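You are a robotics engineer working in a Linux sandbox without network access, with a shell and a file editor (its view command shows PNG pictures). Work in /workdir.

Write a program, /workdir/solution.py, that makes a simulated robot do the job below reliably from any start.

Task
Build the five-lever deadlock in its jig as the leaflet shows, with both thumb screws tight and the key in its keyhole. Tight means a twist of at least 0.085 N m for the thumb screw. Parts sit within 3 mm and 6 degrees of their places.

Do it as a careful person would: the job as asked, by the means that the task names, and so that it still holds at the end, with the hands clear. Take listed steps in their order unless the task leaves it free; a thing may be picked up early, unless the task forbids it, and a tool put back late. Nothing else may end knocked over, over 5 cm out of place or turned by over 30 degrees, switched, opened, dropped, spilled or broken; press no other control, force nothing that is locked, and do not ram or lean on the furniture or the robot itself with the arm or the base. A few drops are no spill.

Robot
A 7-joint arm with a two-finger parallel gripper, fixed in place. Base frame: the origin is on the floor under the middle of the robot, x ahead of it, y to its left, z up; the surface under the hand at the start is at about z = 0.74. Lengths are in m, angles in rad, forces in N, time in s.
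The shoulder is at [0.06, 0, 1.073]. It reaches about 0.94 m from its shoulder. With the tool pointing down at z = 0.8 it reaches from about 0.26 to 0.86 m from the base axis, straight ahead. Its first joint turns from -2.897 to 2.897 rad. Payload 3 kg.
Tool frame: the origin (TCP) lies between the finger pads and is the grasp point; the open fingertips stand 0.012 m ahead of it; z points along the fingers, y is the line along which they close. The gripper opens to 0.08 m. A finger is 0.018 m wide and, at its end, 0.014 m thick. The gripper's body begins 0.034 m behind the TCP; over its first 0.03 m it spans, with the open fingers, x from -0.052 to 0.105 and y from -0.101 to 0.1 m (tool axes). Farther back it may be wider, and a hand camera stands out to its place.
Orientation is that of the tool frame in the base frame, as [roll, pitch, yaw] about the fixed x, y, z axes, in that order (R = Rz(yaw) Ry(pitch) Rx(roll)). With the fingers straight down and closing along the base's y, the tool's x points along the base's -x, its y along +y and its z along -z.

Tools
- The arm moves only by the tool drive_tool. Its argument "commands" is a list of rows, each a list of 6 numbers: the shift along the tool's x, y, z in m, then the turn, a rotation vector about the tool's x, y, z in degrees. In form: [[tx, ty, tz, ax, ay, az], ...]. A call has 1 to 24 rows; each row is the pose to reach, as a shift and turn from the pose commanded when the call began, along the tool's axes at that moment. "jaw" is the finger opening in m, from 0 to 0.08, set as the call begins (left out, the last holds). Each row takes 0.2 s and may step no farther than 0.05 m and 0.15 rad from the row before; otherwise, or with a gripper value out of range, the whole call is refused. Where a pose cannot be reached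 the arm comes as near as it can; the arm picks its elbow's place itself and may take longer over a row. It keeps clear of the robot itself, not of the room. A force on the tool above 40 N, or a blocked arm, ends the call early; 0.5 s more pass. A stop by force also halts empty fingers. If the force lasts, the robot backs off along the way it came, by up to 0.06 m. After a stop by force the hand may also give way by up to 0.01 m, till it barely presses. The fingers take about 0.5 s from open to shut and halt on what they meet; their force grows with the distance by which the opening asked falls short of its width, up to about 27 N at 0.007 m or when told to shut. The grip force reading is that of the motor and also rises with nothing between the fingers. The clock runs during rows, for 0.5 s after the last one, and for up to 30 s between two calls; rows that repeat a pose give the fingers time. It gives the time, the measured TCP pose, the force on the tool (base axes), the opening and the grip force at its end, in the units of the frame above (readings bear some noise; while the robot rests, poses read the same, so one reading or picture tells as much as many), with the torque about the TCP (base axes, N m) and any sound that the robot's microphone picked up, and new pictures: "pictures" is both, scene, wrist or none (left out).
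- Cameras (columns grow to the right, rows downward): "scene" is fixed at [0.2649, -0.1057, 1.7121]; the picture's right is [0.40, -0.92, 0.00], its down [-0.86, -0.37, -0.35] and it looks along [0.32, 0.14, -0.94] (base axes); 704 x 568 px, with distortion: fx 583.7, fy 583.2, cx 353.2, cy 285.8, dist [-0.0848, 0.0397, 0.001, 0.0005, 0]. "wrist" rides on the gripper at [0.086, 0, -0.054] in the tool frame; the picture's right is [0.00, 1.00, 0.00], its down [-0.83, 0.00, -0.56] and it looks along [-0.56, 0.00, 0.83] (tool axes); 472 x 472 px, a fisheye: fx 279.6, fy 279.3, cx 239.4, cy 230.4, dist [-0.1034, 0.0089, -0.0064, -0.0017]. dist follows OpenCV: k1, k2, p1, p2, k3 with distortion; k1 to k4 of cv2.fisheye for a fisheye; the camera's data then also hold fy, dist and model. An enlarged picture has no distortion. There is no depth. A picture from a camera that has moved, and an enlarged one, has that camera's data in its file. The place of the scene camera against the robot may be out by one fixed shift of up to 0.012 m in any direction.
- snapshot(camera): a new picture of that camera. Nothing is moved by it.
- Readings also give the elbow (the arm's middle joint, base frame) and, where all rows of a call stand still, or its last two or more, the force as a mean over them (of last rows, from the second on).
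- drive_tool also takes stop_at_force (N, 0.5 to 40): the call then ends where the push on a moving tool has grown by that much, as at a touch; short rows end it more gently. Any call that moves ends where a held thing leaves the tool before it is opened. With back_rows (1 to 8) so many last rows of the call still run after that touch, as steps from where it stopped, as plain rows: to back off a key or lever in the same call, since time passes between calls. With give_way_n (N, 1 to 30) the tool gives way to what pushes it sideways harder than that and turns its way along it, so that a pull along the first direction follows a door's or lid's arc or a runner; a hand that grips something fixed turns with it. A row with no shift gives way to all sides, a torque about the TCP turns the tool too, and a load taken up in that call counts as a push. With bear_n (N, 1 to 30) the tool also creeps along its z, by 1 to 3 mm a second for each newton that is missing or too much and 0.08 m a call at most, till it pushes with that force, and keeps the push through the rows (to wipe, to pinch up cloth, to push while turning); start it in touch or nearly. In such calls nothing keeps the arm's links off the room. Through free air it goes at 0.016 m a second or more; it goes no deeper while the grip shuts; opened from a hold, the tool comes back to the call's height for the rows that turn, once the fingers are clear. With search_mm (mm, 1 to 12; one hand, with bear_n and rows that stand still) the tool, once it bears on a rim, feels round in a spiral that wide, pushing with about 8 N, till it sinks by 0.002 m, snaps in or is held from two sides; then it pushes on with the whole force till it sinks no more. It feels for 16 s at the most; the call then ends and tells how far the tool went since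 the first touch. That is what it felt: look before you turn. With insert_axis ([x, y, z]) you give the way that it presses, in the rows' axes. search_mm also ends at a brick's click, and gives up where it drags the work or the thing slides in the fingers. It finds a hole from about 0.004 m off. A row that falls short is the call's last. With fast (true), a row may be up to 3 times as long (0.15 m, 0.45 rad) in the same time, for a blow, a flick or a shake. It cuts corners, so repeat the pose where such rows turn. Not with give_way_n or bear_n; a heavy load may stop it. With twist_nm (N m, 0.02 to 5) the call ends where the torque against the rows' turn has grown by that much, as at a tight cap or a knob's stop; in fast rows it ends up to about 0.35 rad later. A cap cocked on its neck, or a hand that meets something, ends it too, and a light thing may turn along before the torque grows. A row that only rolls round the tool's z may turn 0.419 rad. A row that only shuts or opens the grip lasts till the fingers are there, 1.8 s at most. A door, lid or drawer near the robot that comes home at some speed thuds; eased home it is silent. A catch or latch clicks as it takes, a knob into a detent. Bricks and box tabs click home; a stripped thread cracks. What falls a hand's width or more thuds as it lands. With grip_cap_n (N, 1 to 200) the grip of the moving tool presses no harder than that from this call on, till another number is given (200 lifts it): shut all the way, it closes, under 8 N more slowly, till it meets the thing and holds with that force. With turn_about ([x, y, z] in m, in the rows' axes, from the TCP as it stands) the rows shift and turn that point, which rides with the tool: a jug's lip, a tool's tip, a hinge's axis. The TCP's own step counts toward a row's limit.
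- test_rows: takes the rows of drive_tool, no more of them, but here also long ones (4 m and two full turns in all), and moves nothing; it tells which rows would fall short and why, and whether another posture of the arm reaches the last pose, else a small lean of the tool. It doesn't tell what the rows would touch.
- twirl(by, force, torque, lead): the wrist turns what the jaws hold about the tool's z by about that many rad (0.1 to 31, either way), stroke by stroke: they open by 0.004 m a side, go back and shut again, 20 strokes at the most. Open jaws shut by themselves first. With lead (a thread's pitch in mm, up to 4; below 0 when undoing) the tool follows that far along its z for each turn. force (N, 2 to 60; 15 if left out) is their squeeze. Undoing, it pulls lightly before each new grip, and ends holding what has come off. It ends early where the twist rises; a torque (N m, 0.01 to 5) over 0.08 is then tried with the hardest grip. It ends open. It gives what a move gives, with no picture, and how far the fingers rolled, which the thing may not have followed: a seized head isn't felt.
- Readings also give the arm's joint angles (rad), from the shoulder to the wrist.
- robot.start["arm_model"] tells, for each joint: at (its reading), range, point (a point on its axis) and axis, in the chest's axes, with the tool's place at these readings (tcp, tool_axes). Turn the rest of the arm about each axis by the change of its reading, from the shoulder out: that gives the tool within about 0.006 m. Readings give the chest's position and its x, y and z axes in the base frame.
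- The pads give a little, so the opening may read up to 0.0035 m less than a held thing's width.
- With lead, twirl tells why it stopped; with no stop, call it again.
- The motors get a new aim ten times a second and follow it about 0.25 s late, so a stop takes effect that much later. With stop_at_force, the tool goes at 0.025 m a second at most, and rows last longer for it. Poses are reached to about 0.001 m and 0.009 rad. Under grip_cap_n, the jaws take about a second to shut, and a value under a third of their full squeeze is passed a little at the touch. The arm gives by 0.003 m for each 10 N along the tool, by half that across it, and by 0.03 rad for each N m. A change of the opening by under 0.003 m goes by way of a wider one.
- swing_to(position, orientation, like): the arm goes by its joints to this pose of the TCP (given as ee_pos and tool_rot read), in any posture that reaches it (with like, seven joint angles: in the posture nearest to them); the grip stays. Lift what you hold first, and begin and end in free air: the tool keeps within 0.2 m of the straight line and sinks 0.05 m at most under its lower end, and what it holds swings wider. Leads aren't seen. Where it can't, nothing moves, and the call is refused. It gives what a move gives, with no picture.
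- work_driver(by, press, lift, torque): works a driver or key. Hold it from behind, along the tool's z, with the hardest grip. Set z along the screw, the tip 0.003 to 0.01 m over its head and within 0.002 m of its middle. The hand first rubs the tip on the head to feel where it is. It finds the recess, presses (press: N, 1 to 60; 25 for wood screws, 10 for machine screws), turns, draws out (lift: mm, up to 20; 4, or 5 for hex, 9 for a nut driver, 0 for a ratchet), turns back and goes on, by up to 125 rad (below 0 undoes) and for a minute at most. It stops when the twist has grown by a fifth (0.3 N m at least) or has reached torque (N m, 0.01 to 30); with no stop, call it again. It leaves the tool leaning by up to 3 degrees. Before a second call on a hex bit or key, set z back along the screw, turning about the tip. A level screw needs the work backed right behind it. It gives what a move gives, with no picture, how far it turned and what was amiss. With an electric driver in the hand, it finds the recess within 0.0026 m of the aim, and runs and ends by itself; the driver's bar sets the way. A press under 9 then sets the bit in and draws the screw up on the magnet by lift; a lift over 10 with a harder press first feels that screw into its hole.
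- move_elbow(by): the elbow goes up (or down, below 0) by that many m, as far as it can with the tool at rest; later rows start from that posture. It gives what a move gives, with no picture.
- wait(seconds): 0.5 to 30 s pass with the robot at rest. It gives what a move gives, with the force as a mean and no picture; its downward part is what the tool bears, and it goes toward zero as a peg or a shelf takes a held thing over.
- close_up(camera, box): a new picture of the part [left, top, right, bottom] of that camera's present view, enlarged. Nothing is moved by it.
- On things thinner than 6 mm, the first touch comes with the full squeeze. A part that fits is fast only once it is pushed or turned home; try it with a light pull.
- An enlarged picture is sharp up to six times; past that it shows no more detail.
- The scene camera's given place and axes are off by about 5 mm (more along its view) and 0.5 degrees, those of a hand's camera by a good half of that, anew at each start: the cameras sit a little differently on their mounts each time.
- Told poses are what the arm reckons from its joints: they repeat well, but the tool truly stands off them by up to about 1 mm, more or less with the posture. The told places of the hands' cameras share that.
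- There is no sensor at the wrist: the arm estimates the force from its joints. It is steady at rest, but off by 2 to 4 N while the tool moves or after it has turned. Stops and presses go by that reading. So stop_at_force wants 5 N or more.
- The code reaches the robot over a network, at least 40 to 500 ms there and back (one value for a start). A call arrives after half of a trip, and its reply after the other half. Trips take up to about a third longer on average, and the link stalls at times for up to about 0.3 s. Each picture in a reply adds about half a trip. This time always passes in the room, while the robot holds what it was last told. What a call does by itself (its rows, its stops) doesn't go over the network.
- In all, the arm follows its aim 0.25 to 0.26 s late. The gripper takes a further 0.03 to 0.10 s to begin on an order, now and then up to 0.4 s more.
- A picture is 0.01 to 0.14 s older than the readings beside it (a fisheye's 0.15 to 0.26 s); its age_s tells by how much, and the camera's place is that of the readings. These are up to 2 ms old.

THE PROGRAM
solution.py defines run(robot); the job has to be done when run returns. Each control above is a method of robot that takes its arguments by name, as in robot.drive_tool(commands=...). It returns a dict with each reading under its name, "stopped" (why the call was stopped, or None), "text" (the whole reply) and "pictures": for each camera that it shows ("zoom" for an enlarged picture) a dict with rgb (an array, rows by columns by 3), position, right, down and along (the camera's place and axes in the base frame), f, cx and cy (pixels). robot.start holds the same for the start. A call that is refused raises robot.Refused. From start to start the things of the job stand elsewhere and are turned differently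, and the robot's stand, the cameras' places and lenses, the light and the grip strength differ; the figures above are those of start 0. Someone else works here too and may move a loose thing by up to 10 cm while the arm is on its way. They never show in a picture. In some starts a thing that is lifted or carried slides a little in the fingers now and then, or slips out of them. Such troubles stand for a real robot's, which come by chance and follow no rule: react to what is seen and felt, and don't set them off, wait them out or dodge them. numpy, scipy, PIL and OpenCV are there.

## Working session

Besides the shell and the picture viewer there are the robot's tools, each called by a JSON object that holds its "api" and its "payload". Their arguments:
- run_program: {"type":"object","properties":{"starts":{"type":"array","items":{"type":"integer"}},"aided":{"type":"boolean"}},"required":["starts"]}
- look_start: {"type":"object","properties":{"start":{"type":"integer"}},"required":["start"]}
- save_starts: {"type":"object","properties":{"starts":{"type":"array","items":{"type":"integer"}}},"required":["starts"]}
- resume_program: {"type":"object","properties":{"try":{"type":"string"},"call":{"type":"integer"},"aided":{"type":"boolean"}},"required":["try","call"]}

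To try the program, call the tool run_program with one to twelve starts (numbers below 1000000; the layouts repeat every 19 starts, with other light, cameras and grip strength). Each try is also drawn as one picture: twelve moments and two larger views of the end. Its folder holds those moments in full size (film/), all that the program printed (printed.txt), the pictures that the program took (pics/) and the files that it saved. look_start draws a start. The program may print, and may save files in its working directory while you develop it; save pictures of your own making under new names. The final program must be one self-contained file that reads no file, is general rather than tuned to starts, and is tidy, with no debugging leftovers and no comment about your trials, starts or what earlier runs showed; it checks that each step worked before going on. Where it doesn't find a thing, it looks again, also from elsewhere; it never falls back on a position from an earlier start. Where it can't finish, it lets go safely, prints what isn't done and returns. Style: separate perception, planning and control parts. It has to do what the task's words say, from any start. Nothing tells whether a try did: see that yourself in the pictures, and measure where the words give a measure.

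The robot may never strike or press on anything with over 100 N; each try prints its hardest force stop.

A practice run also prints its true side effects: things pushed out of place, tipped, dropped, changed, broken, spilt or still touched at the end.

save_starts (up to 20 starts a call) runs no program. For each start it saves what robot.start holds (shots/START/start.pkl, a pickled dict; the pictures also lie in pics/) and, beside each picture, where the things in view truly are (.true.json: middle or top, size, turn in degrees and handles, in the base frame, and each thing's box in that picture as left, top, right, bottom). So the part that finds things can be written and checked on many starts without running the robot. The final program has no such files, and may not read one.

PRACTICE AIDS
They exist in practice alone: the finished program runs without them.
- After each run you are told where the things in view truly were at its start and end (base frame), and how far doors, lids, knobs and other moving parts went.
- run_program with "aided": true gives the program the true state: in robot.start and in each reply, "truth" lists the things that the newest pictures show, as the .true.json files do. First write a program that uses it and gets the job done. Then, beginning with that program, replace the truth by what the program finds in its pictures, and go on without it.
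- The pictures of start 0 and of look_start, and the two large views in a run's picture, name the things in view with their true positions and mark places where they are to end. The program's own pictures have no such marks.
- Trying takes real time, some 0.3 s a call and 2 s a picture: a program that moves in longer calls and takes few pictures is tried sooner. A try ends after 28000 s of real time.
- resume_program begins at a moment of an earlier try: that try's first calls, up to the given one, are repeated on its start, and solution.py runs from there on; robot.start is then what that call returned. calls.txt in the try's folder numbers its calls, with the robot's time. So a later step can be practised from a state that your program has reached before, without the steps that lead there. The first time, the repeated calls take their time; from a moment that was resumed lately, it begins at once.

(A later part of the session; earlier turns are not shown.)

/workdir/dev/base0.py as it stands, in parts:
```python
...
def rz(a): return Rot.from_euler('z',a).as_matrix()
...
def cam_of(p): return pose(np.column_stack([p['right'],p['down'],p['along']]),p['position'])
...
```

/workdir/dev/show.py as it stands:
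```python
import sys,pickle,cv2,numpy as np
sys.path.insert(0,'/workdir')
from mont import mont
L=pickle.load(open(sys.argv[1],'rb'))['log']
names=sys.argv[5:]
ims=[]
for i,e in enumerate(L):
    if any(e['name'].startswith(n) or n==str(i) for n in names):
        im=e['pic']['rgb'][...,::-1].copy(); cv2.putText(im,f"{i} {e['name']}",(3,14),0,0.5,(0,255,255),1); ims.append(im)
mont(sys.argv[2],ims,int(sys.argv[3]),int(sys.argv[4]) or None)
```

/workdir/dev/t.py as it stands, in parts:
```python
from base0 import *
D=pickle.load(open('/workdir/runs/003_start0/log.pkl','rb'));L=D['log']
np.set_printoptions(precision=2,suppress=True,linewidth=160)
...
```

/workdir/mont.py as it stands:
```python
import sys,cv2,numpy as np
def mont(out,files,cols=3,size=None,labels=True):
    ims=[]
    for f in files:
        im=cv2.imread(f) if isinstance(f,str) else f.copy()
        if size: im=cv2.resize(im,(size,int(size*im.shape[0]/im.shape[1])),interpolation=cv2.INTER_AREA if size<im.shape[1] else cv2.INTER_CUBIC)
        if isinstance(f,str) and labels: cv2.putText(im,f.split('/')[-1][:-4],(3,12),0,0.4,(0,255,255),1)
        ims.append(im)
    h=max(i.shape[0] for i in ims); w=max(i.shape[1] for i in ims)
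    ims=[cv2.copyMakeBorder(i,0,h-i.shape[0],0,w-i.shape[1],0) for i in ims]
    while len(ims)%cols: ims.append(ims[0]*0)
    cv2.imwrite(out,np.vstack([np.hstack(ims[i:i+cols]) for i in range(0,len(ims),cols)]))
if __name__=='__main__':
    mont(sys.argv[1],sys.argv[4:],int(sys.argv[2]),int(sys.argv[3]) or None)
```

{"api": "run_program", "payload": {"starts": [0], "aided": true}}

```text
start 0: the program ran to its end; ended at 60 s after 50 calls; force stops 2, the hardest at 40 N; side effects: none; picture: runs/004_start0/film.png
truly, at the start (base frame, m): lock case middle [0.44, 0.089, 0.753], turned 95.0 degrees; bolt keep middle [0.531, 0.212, 0.758], turned 61.0 degrees; dead bolt middle [0.731, 0.043, 0.749], turned 2.0 degrees; red lever middle [0.626, -0.147, 0.759], turned -89.0 degrees; white lever middle [0.565, -0.063, 0.759], turned -86.0 degrees; blue lever middle [0.69, -0.149, 0.759], turned -90.0 degrees; black lever middle [0.566, -0.149, 0.759], turned -90.0 degrees; green lever middle [0.628, -0.061, 0.759], turned -82.0 degrees; spacer plate middle [0.688, -0.073, 0.759], turned -90.0 degrees; cover plate middle [0.698, 0.257, 0.759], turned -85.0 degrees; lever key middle [0.736, -0.157, 0.784], turned -90.0 degrees; thumb screw middle [0.536, 0.125, 0.75], turned -53.0 degrees; thumb screw middle [0.57, 0.003, 0.761], turned 55.0 degrees; locking bar middle [0.576, 0.443, 0.76], turned -90.0 degrees
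truly, at the end (base frame, m): lock case middle [0.44, 0.089, 0.753], turned 95.0 degrees; dead bolt middle [0.731, 0.043, 0.749], turned 2.0 degrees; red lever middle [0.626, -0.147, 0.759], turned -89.0 degrees; blue lever middle [0.69, -0.149, 0.759], turned -90.0 degrees; black lever middle [0.566, -0.149, 0.759], turned -90.0 degrees; cover plate middle [0.698, 0.257, 0.759], turned -85.0 degrees; lever key middle [0.736, -0.157, 0.784], turned -90.0 degrees; face cap middle [0.496, -0.264, 0.753], turned -90.0 degrees; detent ring middle [0.426, -0.252, 0.752], turned -90.0 degrees; ignition housing middle [0.496, -0.347, 0.769], turned -100.0 degrees; contact rotor middle [0.426, -0.308, 0.757], turned -90.0 degrees; switch base middle [0.419, -0.368, 0.76], turned -78.0 degrees; ignition lock leaflet middle [0.735, -0.467, 0.873], turned -90.0 degrees; deadlock leaflet middle [0.911, -0.008, 0.873], turned -90.0 degrees
a turn about the tool's z of: [3.142, -4.363]
chest position: [0.0, 0.0001, 1.0729]
chest axes: [[1.0, 0.0, 0.0], [0.0, 1.0, 0.0], [0.0, 0.0, 1.0]]
stops so far: 1, the hardest at 40 N
stopped in row 9: the force on the tool changed by as much as was asked; the commanded pose now lies on the row's line, as far along as the tool got
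 wait t=43.6 told [ 0.2  0.  -0.1] [0. 0. 0.] F [0.0, -2.7, 0.8]
go t=44.9 p [0.4601, -0.0794, 0.7647] err mm [ 0.1  0.6 -0.3] mrad [-0.4 -2.   1.6] F [-1.8, -2.3, 1.4] gap 0.0295 0.0 q [0.017, 0.36, -0.138, 2.644, 0.339, 0.147, -0.449] None
up t=44.9 told [ 0.1  0.6 -0.3] [-0.41 -2.    1.59] F [-1.8, -2.3, 1.4] cam [ 0.07  0.56 -0.29] [-0.1  -1.22  2.23]
go t=46.6 p [0.4598, -0.0797, 0.7522] err mm [-0.2  0.3 12.2] mrad [-0.4 -0.   0.6] F [0.4, 0.8, 3.9] gap 0.0295 0.1 q [-0.014, 0.403, -0.105, 2.63, 0.356, 0.117, -0.466] stopped in row 2: the force on the tool passed its limit at 40 N (the readings are from after the stop); the commanded pose is now the measured one
time: 46.6
ee_pos: [0.4598, -0.0797, 0.7522]
tool_rot: [3.142, 0.0, -3.141]
contact_force: [0.4, 0.8, 3.9]
wrist_torque: [-0.03, 0.09, -0.07]
finger_gap: 0.0295
grip_force: 0.1
joint angles: [-0.014, 0.403, -0.105, 2.63, 0.356, 0.117, -0.466]
elbow: [0.2588, -0.0109, 1.3311]
joints allow a turn about the tool's z of: [3.142, -4.363]
chest position: [-0.0001, 0.0001, 1.0729]
chest axes: [[1.0, 0.0, 0.0001], [0.0, 1.0, 0.0], [-0.0001, 0.0, 1.0]]
stops so far: 2, the hardest at 40 N
stopped in row 2: the force on the tool passed its limit at 40 N (the readings are from after the stop); the commanded pose is now the measured one
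 wait t=47.9 told [ 0.1 -0.1  0. ] [0. 0. 0.] F [0.2, 0.4, 1.5]
go t=49.0 p [0.4601, -0.0798, 0.7651] err mm [0.1 0.2 0.1] mrad [-0.4 -2.   1.6] F [0.9, 0.4, -1.4] gap 0.0295 0.0 q [0.016, 0.36, -0.14, 2.644, 0.337, 0.148, -0.449] None
up t=49.0 told [0.1 0.2 0.1] [-0.41 -2.    1.59] F [0.9, 0.4, -1.4] cam [0.16 0.24 0.1 ] [-0.2  -1.14  2.08]
go t=51.5 p [0.4601, -0.0803, 1.0001] err mm [ 0.1 -0.3  0.1] mrad [-0.4 -0.   0.6] F [0.2, 0.5, -1.3] gap 0.08 0.2 q [0.134, -0.344, -0.335, 2.616, -0.147, 0.857, -0.086] None
go t=54.7 p [0.55, -0.1496, 1.0501] err mm [0.  0.4 0.1] mrad [-4.6 -2.  -1.6] F [3.7, 1.3, 0.3] gap 0.08 0.1 q [0.051, 0.148, 0.072, 2.299, -1.44, 1.606, 0.883] None
go t=59.0 p [0.55, -0.1498, 1.0499] err mm [ 0.   0.2 -0.1] mrad [2.  2.3 0.3] F [1.9, -3.3, 2.8] gap 0.08 0.1 q [0.047, 0.145, 0.073, 2.3, -1.44, 1.599, -0.693] None
```

```bash
cd /workdir && cut -c1-200 runs/004*/printed.txt | grep -v "^chest\|^elbow\|^joint"; python3 dev/show.py runs/004_start0/log.pkl pics/a.png 2 0 hand
```

```text
go t=2.2 told [-0.6 -0.3  0.3] [-0.41 -0.    0.59] F [-1.3, 0.1, -2.7] cam [-0.73 -0.7   0.55] [0.29 0.58 0.1 ]
 zoom t=None  cam [-0.59 -0.33  0.63] [-0.6  -0.28  0.37]
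 wait t=4.1 told [-0.5  0.1  0.5] [-0.41 -0.    0.59] F [-1.5, 0.4, -2.8]
 snap t=None  cam [-0.59 -0.33  0.63] [-0.63 -0.28  0.46]
go t=5.5 told [ 0.2 -0.3 -0.7] [-0.41 -0.    0.59] F [-1.1, -0.1, -0.7] cam [ 0.29 -0.39 -0.62] [-0.71  0.22  0.88]
 zoom t=None  cam [ 0.41 -0.39 -0.58] [-0.71 -0.22  0.83]
 wait t=7.4 told [ 0.3 -0.3 -0.5] [-0.41 -0.    0.59] F [-1.4, 0.8, -0.7]
 snap t=None  cam [ 0.41 -0.4  -0.57] [-0.63 -0.28  0.79]
go t=8.8 told [-0.1  0.4 -0.5] [-0.41 -0.    0.59] F [-1.3, -1.7, -0.4] cam [-0.08  0.   -0.27] [-0.63 -0.36  0.84]
 zoom t=None  cam [-0.08 -0.11 -0.27] [-0.53 -0.36  0.71]
 wait t=10.7 told [-0.1  0.3 -0.5] [-0.41 -0.    0.59] F [-1.7, -1.3, -0.5]
 snap t=None  cam [-0.09 -0.1  -0.27] [-0.56 -0.28  0.7 ]
go t=12.1 told [ 0.3  0.1 -0.4] [-0.41 -0.    0.59] F [-0.8, 0.6, -0.4] cam [ 0.17 -0.19 -0.84] [-0.51  0.44  0.83]
 zoom t=None  cam [ 0.1  -0.08 -0.81] [-0.55  0.14  0.94]
 wait t=14.2 told [ 0.2  0.1 -0.3] [-0.41 -0.    0.59] F [-1.0, 0.3, -0.9]
 snap t=None  cam [-0.01 -0.09 -0.8 ] [-0.51  0.08  0.83]
go t=15.7 told [-0.1  0.  -0.1] [-0.41 -0.    0.59] F [-1.5, 0.3, -1.6] cam [ 0.24 -0.1  -0.03] [-0.41 -0.78  0.64]
 zoom t=None  cam [-0.27 -0.31  0.14] [-0.7  -0.5   0.67]
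 wait t=17.5 told [-0.6 -0.2  0.1] [-0.41 -0.    0.59] F [-1.4, 0.3, -0.6]
 snap t=None  cam [-0.28 -0.31  0.14] [-0.72 -0.42  0.76]
go t=19.4 told [-0.2  0.3 -0.1] [1.59 0.   1.59] F [0.7, 0.7, 0.1] cam [-0.28 -0.08 -0.08] [ 1.71 -0.23  1.93]
 zoom t=None  cam [-0.3  -0.34 -0.18] [-0.48 -0.2   0.28]
 wait t=21.2 told [-0.2  0.3 -0.1] [-0.41 -0.    0.59] F [-0.6, 0.4, -0.1]
 snap t=None  cam [-0.21 -0.21 -0.19] [-0.62  0.03  0.58]
dict_keys(['stopped', 'text', '1.89 times; it has an f, cx and cy of its own', 'truth', 'pictures'])
go t=23.4 p [0.4597, -0.08, 0.7569] err mm [-0.3  0.  -0.1] mrad [-0.4 -0.   0.6] F [-1.1, -1.6, -1.8] gap 0.0295 0.1 q [-0.002, 0.387, -0.119, 2.635, 0.354, 0.129, -0.464] None
z0.7535 t=24.8 told [-0.1  0.   0.4] [-0.41 -0.    0.59] F [-2.9, -1.3, -0.4]
z0.7530 t=26.1 told [-0.5  0.2 -0.1] [-0.41 -0.    0.59] F [-1.3, -2.1, 0.1]
z0.7525 t=27.6 told [-0.5  0.2  0.4] [-0.41 -0.    0.59] F [-1.3, -1.4, 0.3]
z0.7520 t=28.7 told [0. 0. 0.] [0. 0. 0.] F [-0.3, -1.2, -0.6]
z0.7515 t=30.1 told [-0.3  0.2  0.7] [-0.41 -0.    0.59] F [-0.6, 0.0, 1.5]
z0.7510 t=31.5 told [-0.3  0.2  1.2] [-0.41 -0.    0.59] F [-0.5, -0.1, 1.4]
z0.7505 t=32.9 told [-0.3  0.2  1.7] [-0.41 -0.    0.59] F [-1.7, 0.8, 4.4]
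z0.7500 t=34.3 told [-0.3  0.2  2.2] [-0.41 -0.    0.59] F [-1.7, 0.8, 4.4]
z0.7495 t=35.7 told [-0.3  0.2  2.7] [-0.41 -0.    0.59] F [-2.6, 0.7, 7.4]
z0.7490 t=37.1 told [-0.3  0.2  3.2] [-0.41 -0.    0.59] F [-2.6, 0.5, 7.4]
z0.7485 t=38.5 told [-0.3  0.2  3.7] [-0.41 -0.    0.59] F [-3.6, 0.7, 10.2]
go t=39.7 p [0.4599, -0.08, 0.7649] err mm [-0.1  0.  -0.1] mrad [-0.4 -2.   1.6] F [-0.3, 1.6, -2.6] gap 0.0295 0.0 q [0.017, 0.36, -0.14, 2.644, 0.34, 0.148, -0.452] None
go t=42.4 p [0.46, -0.0802, 0.7525] err mm [ 0.  -0.2 12.5] mrad [-0.4 -0.   0.6] F [-0.3, -2.8, 0.7] gap 0.0295 0.0 q [-0.012, 0.403, -0.106, 2.628, 0.358, 0.119, -0.466] stopped in row 9: the force 
time: 42.4
ee_pos: [0.46, -0.0802, 0.7525]
tool_rot: [3.142, 0.0, -3.141]
contact_force: [-0.3, -2.8, 0.7]
wrist_torque: [0.31, -0.05, 0.12]
finger_gap: 0.0295
grip_force: 0.0
stops so far: 1, the hardest at 40 N
stopped in row 9: the force on the tool changed by as much as was asked; the commanded pose now lies on the row's line, as far along as the tool got
 wait t=43.6 told [ 0.2  0.  -0.1] [0. 0. 0.] F [0.0, -2.7, 0.8]
go t=44.9 p [0.4601, -0.0794, 0.7647] err mm [ 0.1  0.6 -0.3] mrad [-0.4 -2.   1.6] F [-1.8, -2.3, 1.4] gap 0.0295 0.0 q [0.017, 0.36, -0.138, 2.644, 0.339, 0.147, -0.449] None
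up t=44.9 told [ 0.1  0.6 -0.3] [-0.41 -2.    1.59] F [-1.8, -2.3, 1.4] cam [ 0.07  0.56 -0.29] [-0.1  -1.22  2.23]
go t=46.6 p [0.4598, -0.0797, 0.7522] err mm [-0.2  0.3 12.2] mrad [-0.4 -0.   0.6] F [0.4, 0.8, 3.9] gap 0.0295 0.1 q [-0.014, 0.403, -0.105, 2.63, 0.356, 0.117, -0.466] stopped in row 2: the force o
time: 46.6
ee_pos: [0.4598, -0.0797, 0.7522]
tool_rot: [3.142, 0.0, -3.141]
contact_force: [0.4, 0.8, 3.9]
wrist_torque: [-0.03, 0.09, -0.07]
finger_gap: 0.0295
grip_force: 0.1
stops so far: 2, the hardest at 40 N
stopped in row 2: the force on the tool passed its limit at 40 N (the readings are from after the stop); the commanded pose is now the measured one
 wait t=47.9 told [ 0.1 -0.1  0. ] [0. 0. 0.] F [0.2, 0.4, 1.5]
go t=49.0 p [0.4601, -0.0798, 0.7651] err mm [0.1 0.2 0.1] mrad [-0.4 -2.   1.6] F [0.9, 0.4, -1.4] gap 0.0295 0.0 q [0.016, 0.36, -0.14, 2.644, 0.337, 0.148, -0.449] None
up t=49.0 told [0.1 0.2 0.1] [-0.41 -2.    1.59] F [0.9, 0.4, -1.4] cam [0.16 0.24 0.1 ] [-0.2  -1.14  2.08]
go t=51.5 p [0.4601, -0.0803, 1.0001] err mm [ 0.1 -0.3  0.1] mrad [-0.4 -0.   0.6] F [0.2, 0.5, -1.3] gap 0.08 0.2 q [0.134, -0.344, -0.335, 2.616, -0.147, 0.857, -0.086] None
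go t=54.7 p [0.55, -0.1496, 1.0501] err mm [0.  0.4 0.1] mrad [-4.6 -2.  -1.6] F [3.7, 1.3, 0.3] gap 0.08 0.1 q [0.051, 0.148, 0.072, 2.299, -1.44, 1.606, 0.883] None
go t=59.0 p [0.55, -0.1498, 1.0499] err mm [ 0.   0.2 -0.1] mrad [2.  2.3 0.3] F [1.9, -3.3, 2.8] gap 0.08 0.1 q [0.047, 0.145, 0.073, 2.3, -1.44, 1.599, -0.693] None
```

View /workdir/pics/a.png

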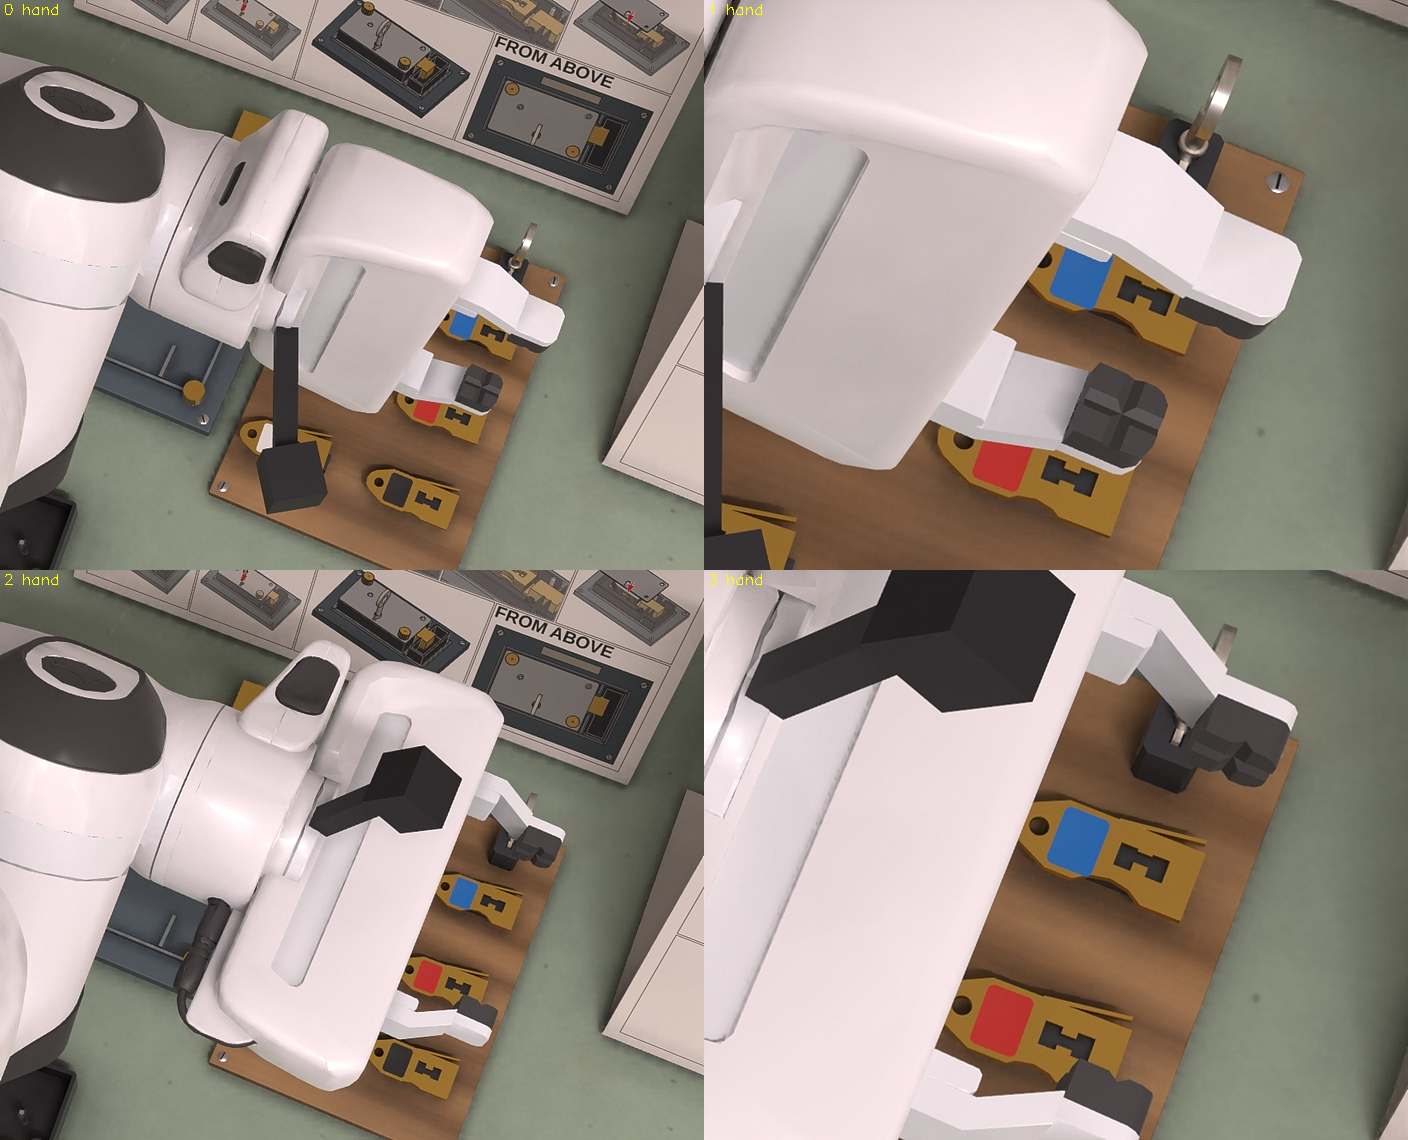

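```bash
cd /workdir/dev && cat > meas.py <<'EOF'
from base0 import *
import sys; sys.path.insert(0,'..')
from mont import mont
D=pickle.load(open('/workdir/runs/003_start0/log.pkl','rb'));L=D['log'];dX=np.load('dX0.npy')
np.set_printoptions(precision=2,suppress=True,linewidth=200)
def ortho(i,c,yaw,ext,res=0.1,gam=1,grid=5):
    p=L[i]['pic'];C=cam_of(p)@dX;C[:3,3]*=1e3
    xs=np.arange(ext[0],ext[1],res);ys=np.arange(ext[3],ext[2],-res)
    X,Y=np.meshgrid(xs,ys);P=np.stack([X,Y,0*X],-1)@rz(np.radians(yaw)).T+c
    q=(P-C[:3,3])@C[:3,:3];u=(q[...,:2]/q[...,2:]*p['f']+[p['cx'],p['cy']]).astype('f4')
    im=cv2.remap(p['rgb'],u[...,0],u[...,1],cv2.INTER_CUBIC)
    v=(255*(im[...,::-1]/255.)**gam).astype('u1');o=v.copy()
    for x in range(int(np.ceil(ext[0]/grid))*grid,int(ext[1]),grid):
        k=int(round((x-ext[0])/res));cv2.line(o,(k,0),(k,9999),(0,255,255),1);cv2.putText(v,str(x),(k+1,10),0,.35,(255,255,255))
    for y in range(int(np.ceil(ext[2]/grid))*grid,int(ext[3]),grid):
        k=int(round((ext[3]-y)/res));cv2.line(o,(0,k),(9999,k),(0,255,255),1);cv2.putText(v,str(y),(0,k-1),0,.35,(255,255,255))
    return im,cv2.addWeighted(v,.8,o,.2,0)
def polys(m,ext,res,eps=0.17):
    cs,_=cv2.findContours(m.astype('u1'),cv2.RETR_LIST,cv2.CHAIN_APPROX_NONE);out=[]
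    for c in sorted(cs,key=cv2.contourArea)[::-1]:
        a=cv2.contourArea(c)*res*res
        if a<8: continue
        M=cv2.moments(c);ce=np.array([ext[0]+M['m10']/M['m00']*res,ext[3]-M['m01']/M['m00']*res])
        q=cv2.approxPolyDP(c,eps/res,True)[:,0]*[res,-res]+[ext[0],ext[3]]
        out.append((a,ce,q))
    return out
if __name__=='__main__':
    ext=(-34,34,-18,18)
    for i,c,yaw in ((32,[626,-147],-89),(33,[565,-63],-86),(34,[690,-149],-90),(35,[566,-149],-90),(36,[628,-61],-82),(37,[688,-73],-90)):
        im,v=ortho(i,[*c,761.5],yaw,ext,0.05);f=cv2.GaussianBlur(im.astype('f4'),(0,0),1.5)
        m=(f[...,1]-f[...,2]>42) if i<37 else f[...,2]>75
        P=polys(m,ext,0.05);h=min(P[1:],key=lambda p:p[1][0])[1]
        print(L[i]['name'],'pivot',h)
        for a,ce,q in P: print('  a %.1f d %.2f'%(a,2*np.sqrt(a/np.pi)),ce-h,np.round(q-h,1).tolist() if a>35 else '')
    ext=(-56,56,-36,36)
    im,v=ortho(25,[698,257,761.5],-85,ext);f=im.astype('f4')
    P=polys((f[...,2]>80)&(f[...,2]>f[...,0]*.9),ext,.1)
    for a,ce,q in P: print('  a %.1f d %.2f'%(a,2*np.sqrt(a/np.pi)),ce,np.round(q,1).tolist() if a>38 else '')
    im,v=ortho(29,[731,43,745],2,ext);f=im.astype('f4')
    for a,ce,q in polys(f[...,0]-f[...,2]>50,ext,.1): print('  a %.1f d %.2f'%(a,2*np.sqrt(a/np.pi)),ce,np.round(q,1).tolist() if a>38 else '')
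    mont('../pics/a.png',[ortho(17,[440,89,762],95,ext,.12,.5)[1],ortho(21,[531,212,770],61+90,(-40,40,-25,25),.086,.5)[1],ortho(14,[603,68,751.5],-90,(-90,90,-58,58),.193,.8,10)[1],ortho(29,[731,43,758],2,ext,.12)[1]],2)
EOF
python3 meas.py
```

```text
red pivot [-21.16  -2.62]
  a 1238.3 d 39.71 [23.17  0.57] [[48.3, 15.9], [46.6, 15.9], [22.7, 12.4], [21.1, 11.7], [6.0, 11.7], [-3.7, 6.7], [-6.5, 4.0], [-7.7, -0.0], [-6.6, -4.0], [-3.7, -6.9], [6.1, -11.8], [17.8, -11.8], [20.4, -10.1], [25.4, -9.1], [31.0, -10.1], [33.5, -11.7], [49.3, -11.6], [49.5, -11.2], [49.3, 11.9], [29.8, 12.0], [31.9, 12.6], [47.9, 14.9], [48.3, 15.2]]
  a 295.5 d 19.40 [12.56  0.1 ] [[6.3, 9.9], [7.2, 10.2], [18.0, 10.2], [19.1, 9.7], [19.7, 9.1], [20.0, 7.9], [20.0, -8.1], [19.5, -9.1], [18.8, -9.7], [17.1, -10.0], [7.3, -10.1], [6.1, -9.6], [5.6, -9.0], [5.2, -7.9], [5.1, 8.1], [5.5, 9.2]]
  a 111.7 d 11.92 [32.43  1.3 ] [[40.4, 5.2], [40.4, -2.0], [40.2, -2.6], [35.0, -2.7], [34.7, -2.3], [34.6, -1.1], [33.7, -0.9], [30.5, -1.0], [30.3, -2.4], [30.0, -2.7], [24.9, -2.8], [24.6, -2.4], [24.5, 4.8], [24.9, 5.4], [30.0, 5.4], [30.4, 5.0], [30.4, 3.3], [30.6, 3.2], [34.5, 3.2], [34.6, 4.9], [35.0, 5.4], [40.2, 5.4]]
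  a 33.7 d 6.55 [0. 0.] 
white pivot [-22.05  -3.1 ]
  a 1270.8 d 40.22 [23.24  0.26] [[48.5, 15.7], [47.9, 15.8], [22.8, 12.3], [21.5, 11.7], [5.8, 11.7], [-3.7, 6.9], [-6.6, 4.0], [-7.7, 0.3], [-6.8, -3.8], [-3.6, -6.9], [6.1, -11.8], [20.8, -11.9], [26.0, -11.0], [30.0, -11.9], [49.2, -12.0], [49.5, -11.7], [49.4, 11.6], [32.1, 11.7], [30.3, 12.0], [33.2, 12.6], [47.8, 14.6], [48.5, 14.9]]
  a 300.1 d 19.55 [12.57  0.04] [[6.2, 9.9], [7.7, 10.3], [17.2, 10.3], [18.5, 10.1], [19.8, 9.1], [20.1, 8.0], [20.0, -8.1], [19.8, -8.8], [18.9, -9.8], [16.5, -10.2], [7.4, -10.2], [6.3, -9.8], [5.4, -8.9], [5.1, -7.6], [5.1, 7.9], [5.5, 9.2]]
  a 110.1 d 11.84 [32.5   0.88] [[24.6, 4.9], [25.1, 5.2], [30.2, 5.1], [30.4, 4.8], [30.5, 1.7], [34.5, 1.6], [34.7, 1.8], [34.8, 4.8], [35.0, 5.1], [40.2, 5.1], [40.5, 4.7], [40.4, -2.6], [40.0, -2.9], [35.2, -2.9], [34.6, -2.5], [30.5, -2.5], [30.0, -2.9], [24.8, -2.8], [24.6, -1.0]]
  a 32.9 d 6.47 [0. 0.] 
blue pivot [-21.63  -2.96]
  a 900.2 d 33.85 [26.71  1.01] [[48.4, 15.8], [22.2, 12.2], [21.4, 11.7], [5.8, 11.6], [-3.8, 6.7], [-6.6, 3.9], [-7.7, 0.1], [-6.7, -3.8], [-3.8, -6.8], [5.8, -11.7], [14.9, -11.7], [16.9, -10.2], [7.5, -10.3], [6.2, -9.9], [5.4, -9.0], [5.0, -7.8], [5.0, 8.1], [5.4, 9.3], [6.2, 10.0], [7.0, 10.3], [17.9, 10.3], [19.3, 9.8], [20.2, 8.2], [20.1, -8.4], [25.9, -7.4], [31.7, -8.6], [36.7, -11.9], [49.2, -11.8], [49.4, -11.7], [49.4, 11.7], [31.1, 11.7], [29.9, 12.0], [31.2, 12.4], [48.1, 14.8], [48.4, 15.2]]
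  a 112.2 d 11.95 [32.48  1.38] [[24.6, 4.9], [24.9, 5.3], [30.0, 5.3], [30.5, 4.5], [34.3, 4.4], [35.2, 5.3], [40.2, 5.2], [40.5, 4.9], [40.4, -2.5], [40.1, -2.8], [35.0, -2.8], [34.7, -2.5], [34.6, 0.2], [30.6, 0.3], [30.4, 0.0], [30.4, -1.9], [30.2, -2.8], [24.8, -2.8], [24.5, -1.8]]
  a 34.2 d 6.60 [0. 0.] 
black pivot [-21.53  -2.81]
  a 1259.0 d 40.04 [23.24  0.36] [[48.4, 15.6], [47.7, 15.8], [22.1, 12.2], [21.2, 11.7], [5.9, 11.7], [-3.6, 6.9], [-6.5, 4.1], [-7.7, 0.3], [-6.8, -3.8], [-3.9, -6.7], [6.2, -11.8], [19.3, -11.9], [20.8, -11.0], [25.8, -10.1], [30.4, -11.0], [32.1, -11.9], [49.3, -11.9], [49.5, -11.6], [49.4, 11.6], [31.7, 11.7], [30.1, 11.9], [32.3, 12.5], [48.1, 14.8], [48.4, 15.0]]
  a 294.8 d 19.37 [12.58  0.04] [[6.0, 9.6], [7.3, 10.2], [17.6, 10.2], [18.6, 10.0], [19.5, 9.3], [20.0, 7.7], [20.0, -6.6], [19.8, -8.5], [19.1, -9.6], [17.8, -10.1], [7.5, -10.1], [6.7, -9.9], [5.7, -9.3], [5.3, -8.6], [5.2, -6.9], [5.1, 8.0]]
  a 110.4 d 11.86 [32.49  1.04] [[24.6, 4.9], [25.1, 5.3], [30.0, 5.2], [30.4, 4.9], [30.4, 2.4], [34.5, 2.3], [34.7, 2.6], [34.7, 4.9], [35.1, 5.2], [40.2, 5.2], [40.5, 4.9], [40.4, -2.5], [40.0, -2.8], [35.1, -2.8], [34.6, -1.8], [31.2, -1.7], [30.5, -1.8], [30.1, -2.8], [24.9, -2.8], [24.6, -2.0]]
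  a 33.5 d 6.53 [0. 0.] 
green pivot [-21.27  -2.85]
  a 1228.6 d 39.55 [23.13  0.61] [[48.5, 15.6], [46.5, 15.6], [22.1, 12.1], [21.5, 11.7], [5.9, 11.7], [-3.6, 6.9], [-6.6, 4.0], [-7.8, 0.2], [-6.8, -3.9], [-3.9, -6.8], [6.2, -11.9], [16.4, -11.9], [20.1, -9.4], [26.0, -8.4], [31.3, -9.5], [35.2, -12.0], [49.3, -11.9], [49.5, -11.6], [49.4, 11.6], [32.2, 11.7], [29.9, 11.9], [30.5, 12.2], [48.1, 14.7], [48.5, 15.1]]
  a 110.9 d 11.88 [32.5   1.23] [[24.6, 4.9], [25.0, 5.2], [30.1, 5.2], [30.4, 4.9], [30.5, 3.7], [34.5, 3.7], [35.0, 5.1], [40.2, 5.1], [40.5, 4.8], [40.4, -2.6], [39.9, -2.9], [35.2, -2.9], [34.7, -2.5], [34.6, -0.5], [30.6, -0.4], [30.4, -0.7], [30.4, -2.5], [30.1, -2.9], [24.9, -2.9], [24.6, -1.9]]
  a 33.3 d 6.51 [0. 0.] 
spacer pivot [-21.39  -0.73]
  a 1262.8 d 40.10 [22.95 -0.04] [[49.6, 11.7], [49.5, 11.9], [6.1, 11.9], [-3.9, 6.9], [-6.8, 4.0], [-7.9, -0.1], [-6.9, -4.0], [-4.0, -6.9], [5.9, -12.0], [49.4, -12.0], [49.6, -11.8]]
  a 31.1 d 6.30 [0. 0.] 
  a 23.0 d 5.41 [37.62 -0.02] 
  a 5811.6 d 86.02 [-1.07 -0.22] [[47.2, 28.8], [45.3, 29.7], [38.4, 29.8], [-23.5, 29.2], [-24.5, 29.0], [-44.6, 29.0], [-45.2, 28.8], [-48.2, 28.9], [-49.8, 28.3], [-50.5, 26.8], [-50.6, 24.6], [-50.3, 21.9], [-50.6, 21.5], [-50.4, 19.9], [-50.5, 14.1], [-50.3, 13.3], [-50.5, 12.9], [-50.3, -27.1], [-49.6, -29.1], [-47.9, -29.9], [44.8, -29.6], [45.9, -29.5], [47.5, -28.8], [48.4, -27.0], [47.9, 25.0], [47.8, 27.3]]
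  a 63.1 d 8.96 [ -1.15 -19.73] [[-1.6, -13.8], [-0.7, -13.8], [0.7, -14.3], [2.0, -15.6], [2.4, -16.9], [2.1, -19.0], [0.8, -20.6], [0.9, -26.4], [0.6, -26.7], [-2.8, -26.7], [-3.1, -26.4], [-3.1, -20.4], [-4.3, -19.2], [-4.8, -17.6], [-4.4, -15.7], [-2.9, -14.2]]
  a 35.3 d 6.71 [-26.97   5.62] 
  a 33.1 d 6.50 [39.07 22.35] 
  a 30.5 d 6.23 [-41.88  21.3 ] 
  a 25.2 d 5.67 [ 39.33 -20.58] 
  a 1979.0 d 50.20 [1.02 0.69] [[-50.3, 9.2], [-50.5, -7.4], [-50.1, -8.4], [-49.2, -9.0], [-22.7, -9.1], [-22.2, -8.6], [-21.4, -6.5], [-20.6, -5.3], [-13.4, -5.2], [-12.9, -5.5], [-11.5, -8.9], [-10.8, -9.2], [5.6, -9.1], [11.8, -9.3], [12.7, -9.1], [14.1, -9.7], [40.2, -10.0], [50.2, -9.9], [50.9, -9.3], [51.2, 4.4], [51.1, 9.6], [50.7, 10.3], [14.1, 10.6], [12.8, 10.0], [10.8, 10.3], [2.1, 10.1], [-3.5, 10.4], [-48.2, 10.8], [-49.7, 10.4]]
  a 69.5 d 9.41 [-40.1    0.88] [[-45.5, 3.8], [-43.3, 4.1], [-34.9, 4.0], [-34.6, 3.6], [-34.8, -2.1], [-36.4, -2.4], [-44.6, -2.3], [-45.4, -2.1], [-45.7, -0.7]]
  a 18.0 d 4.79 [-5.38  0.76] 
```

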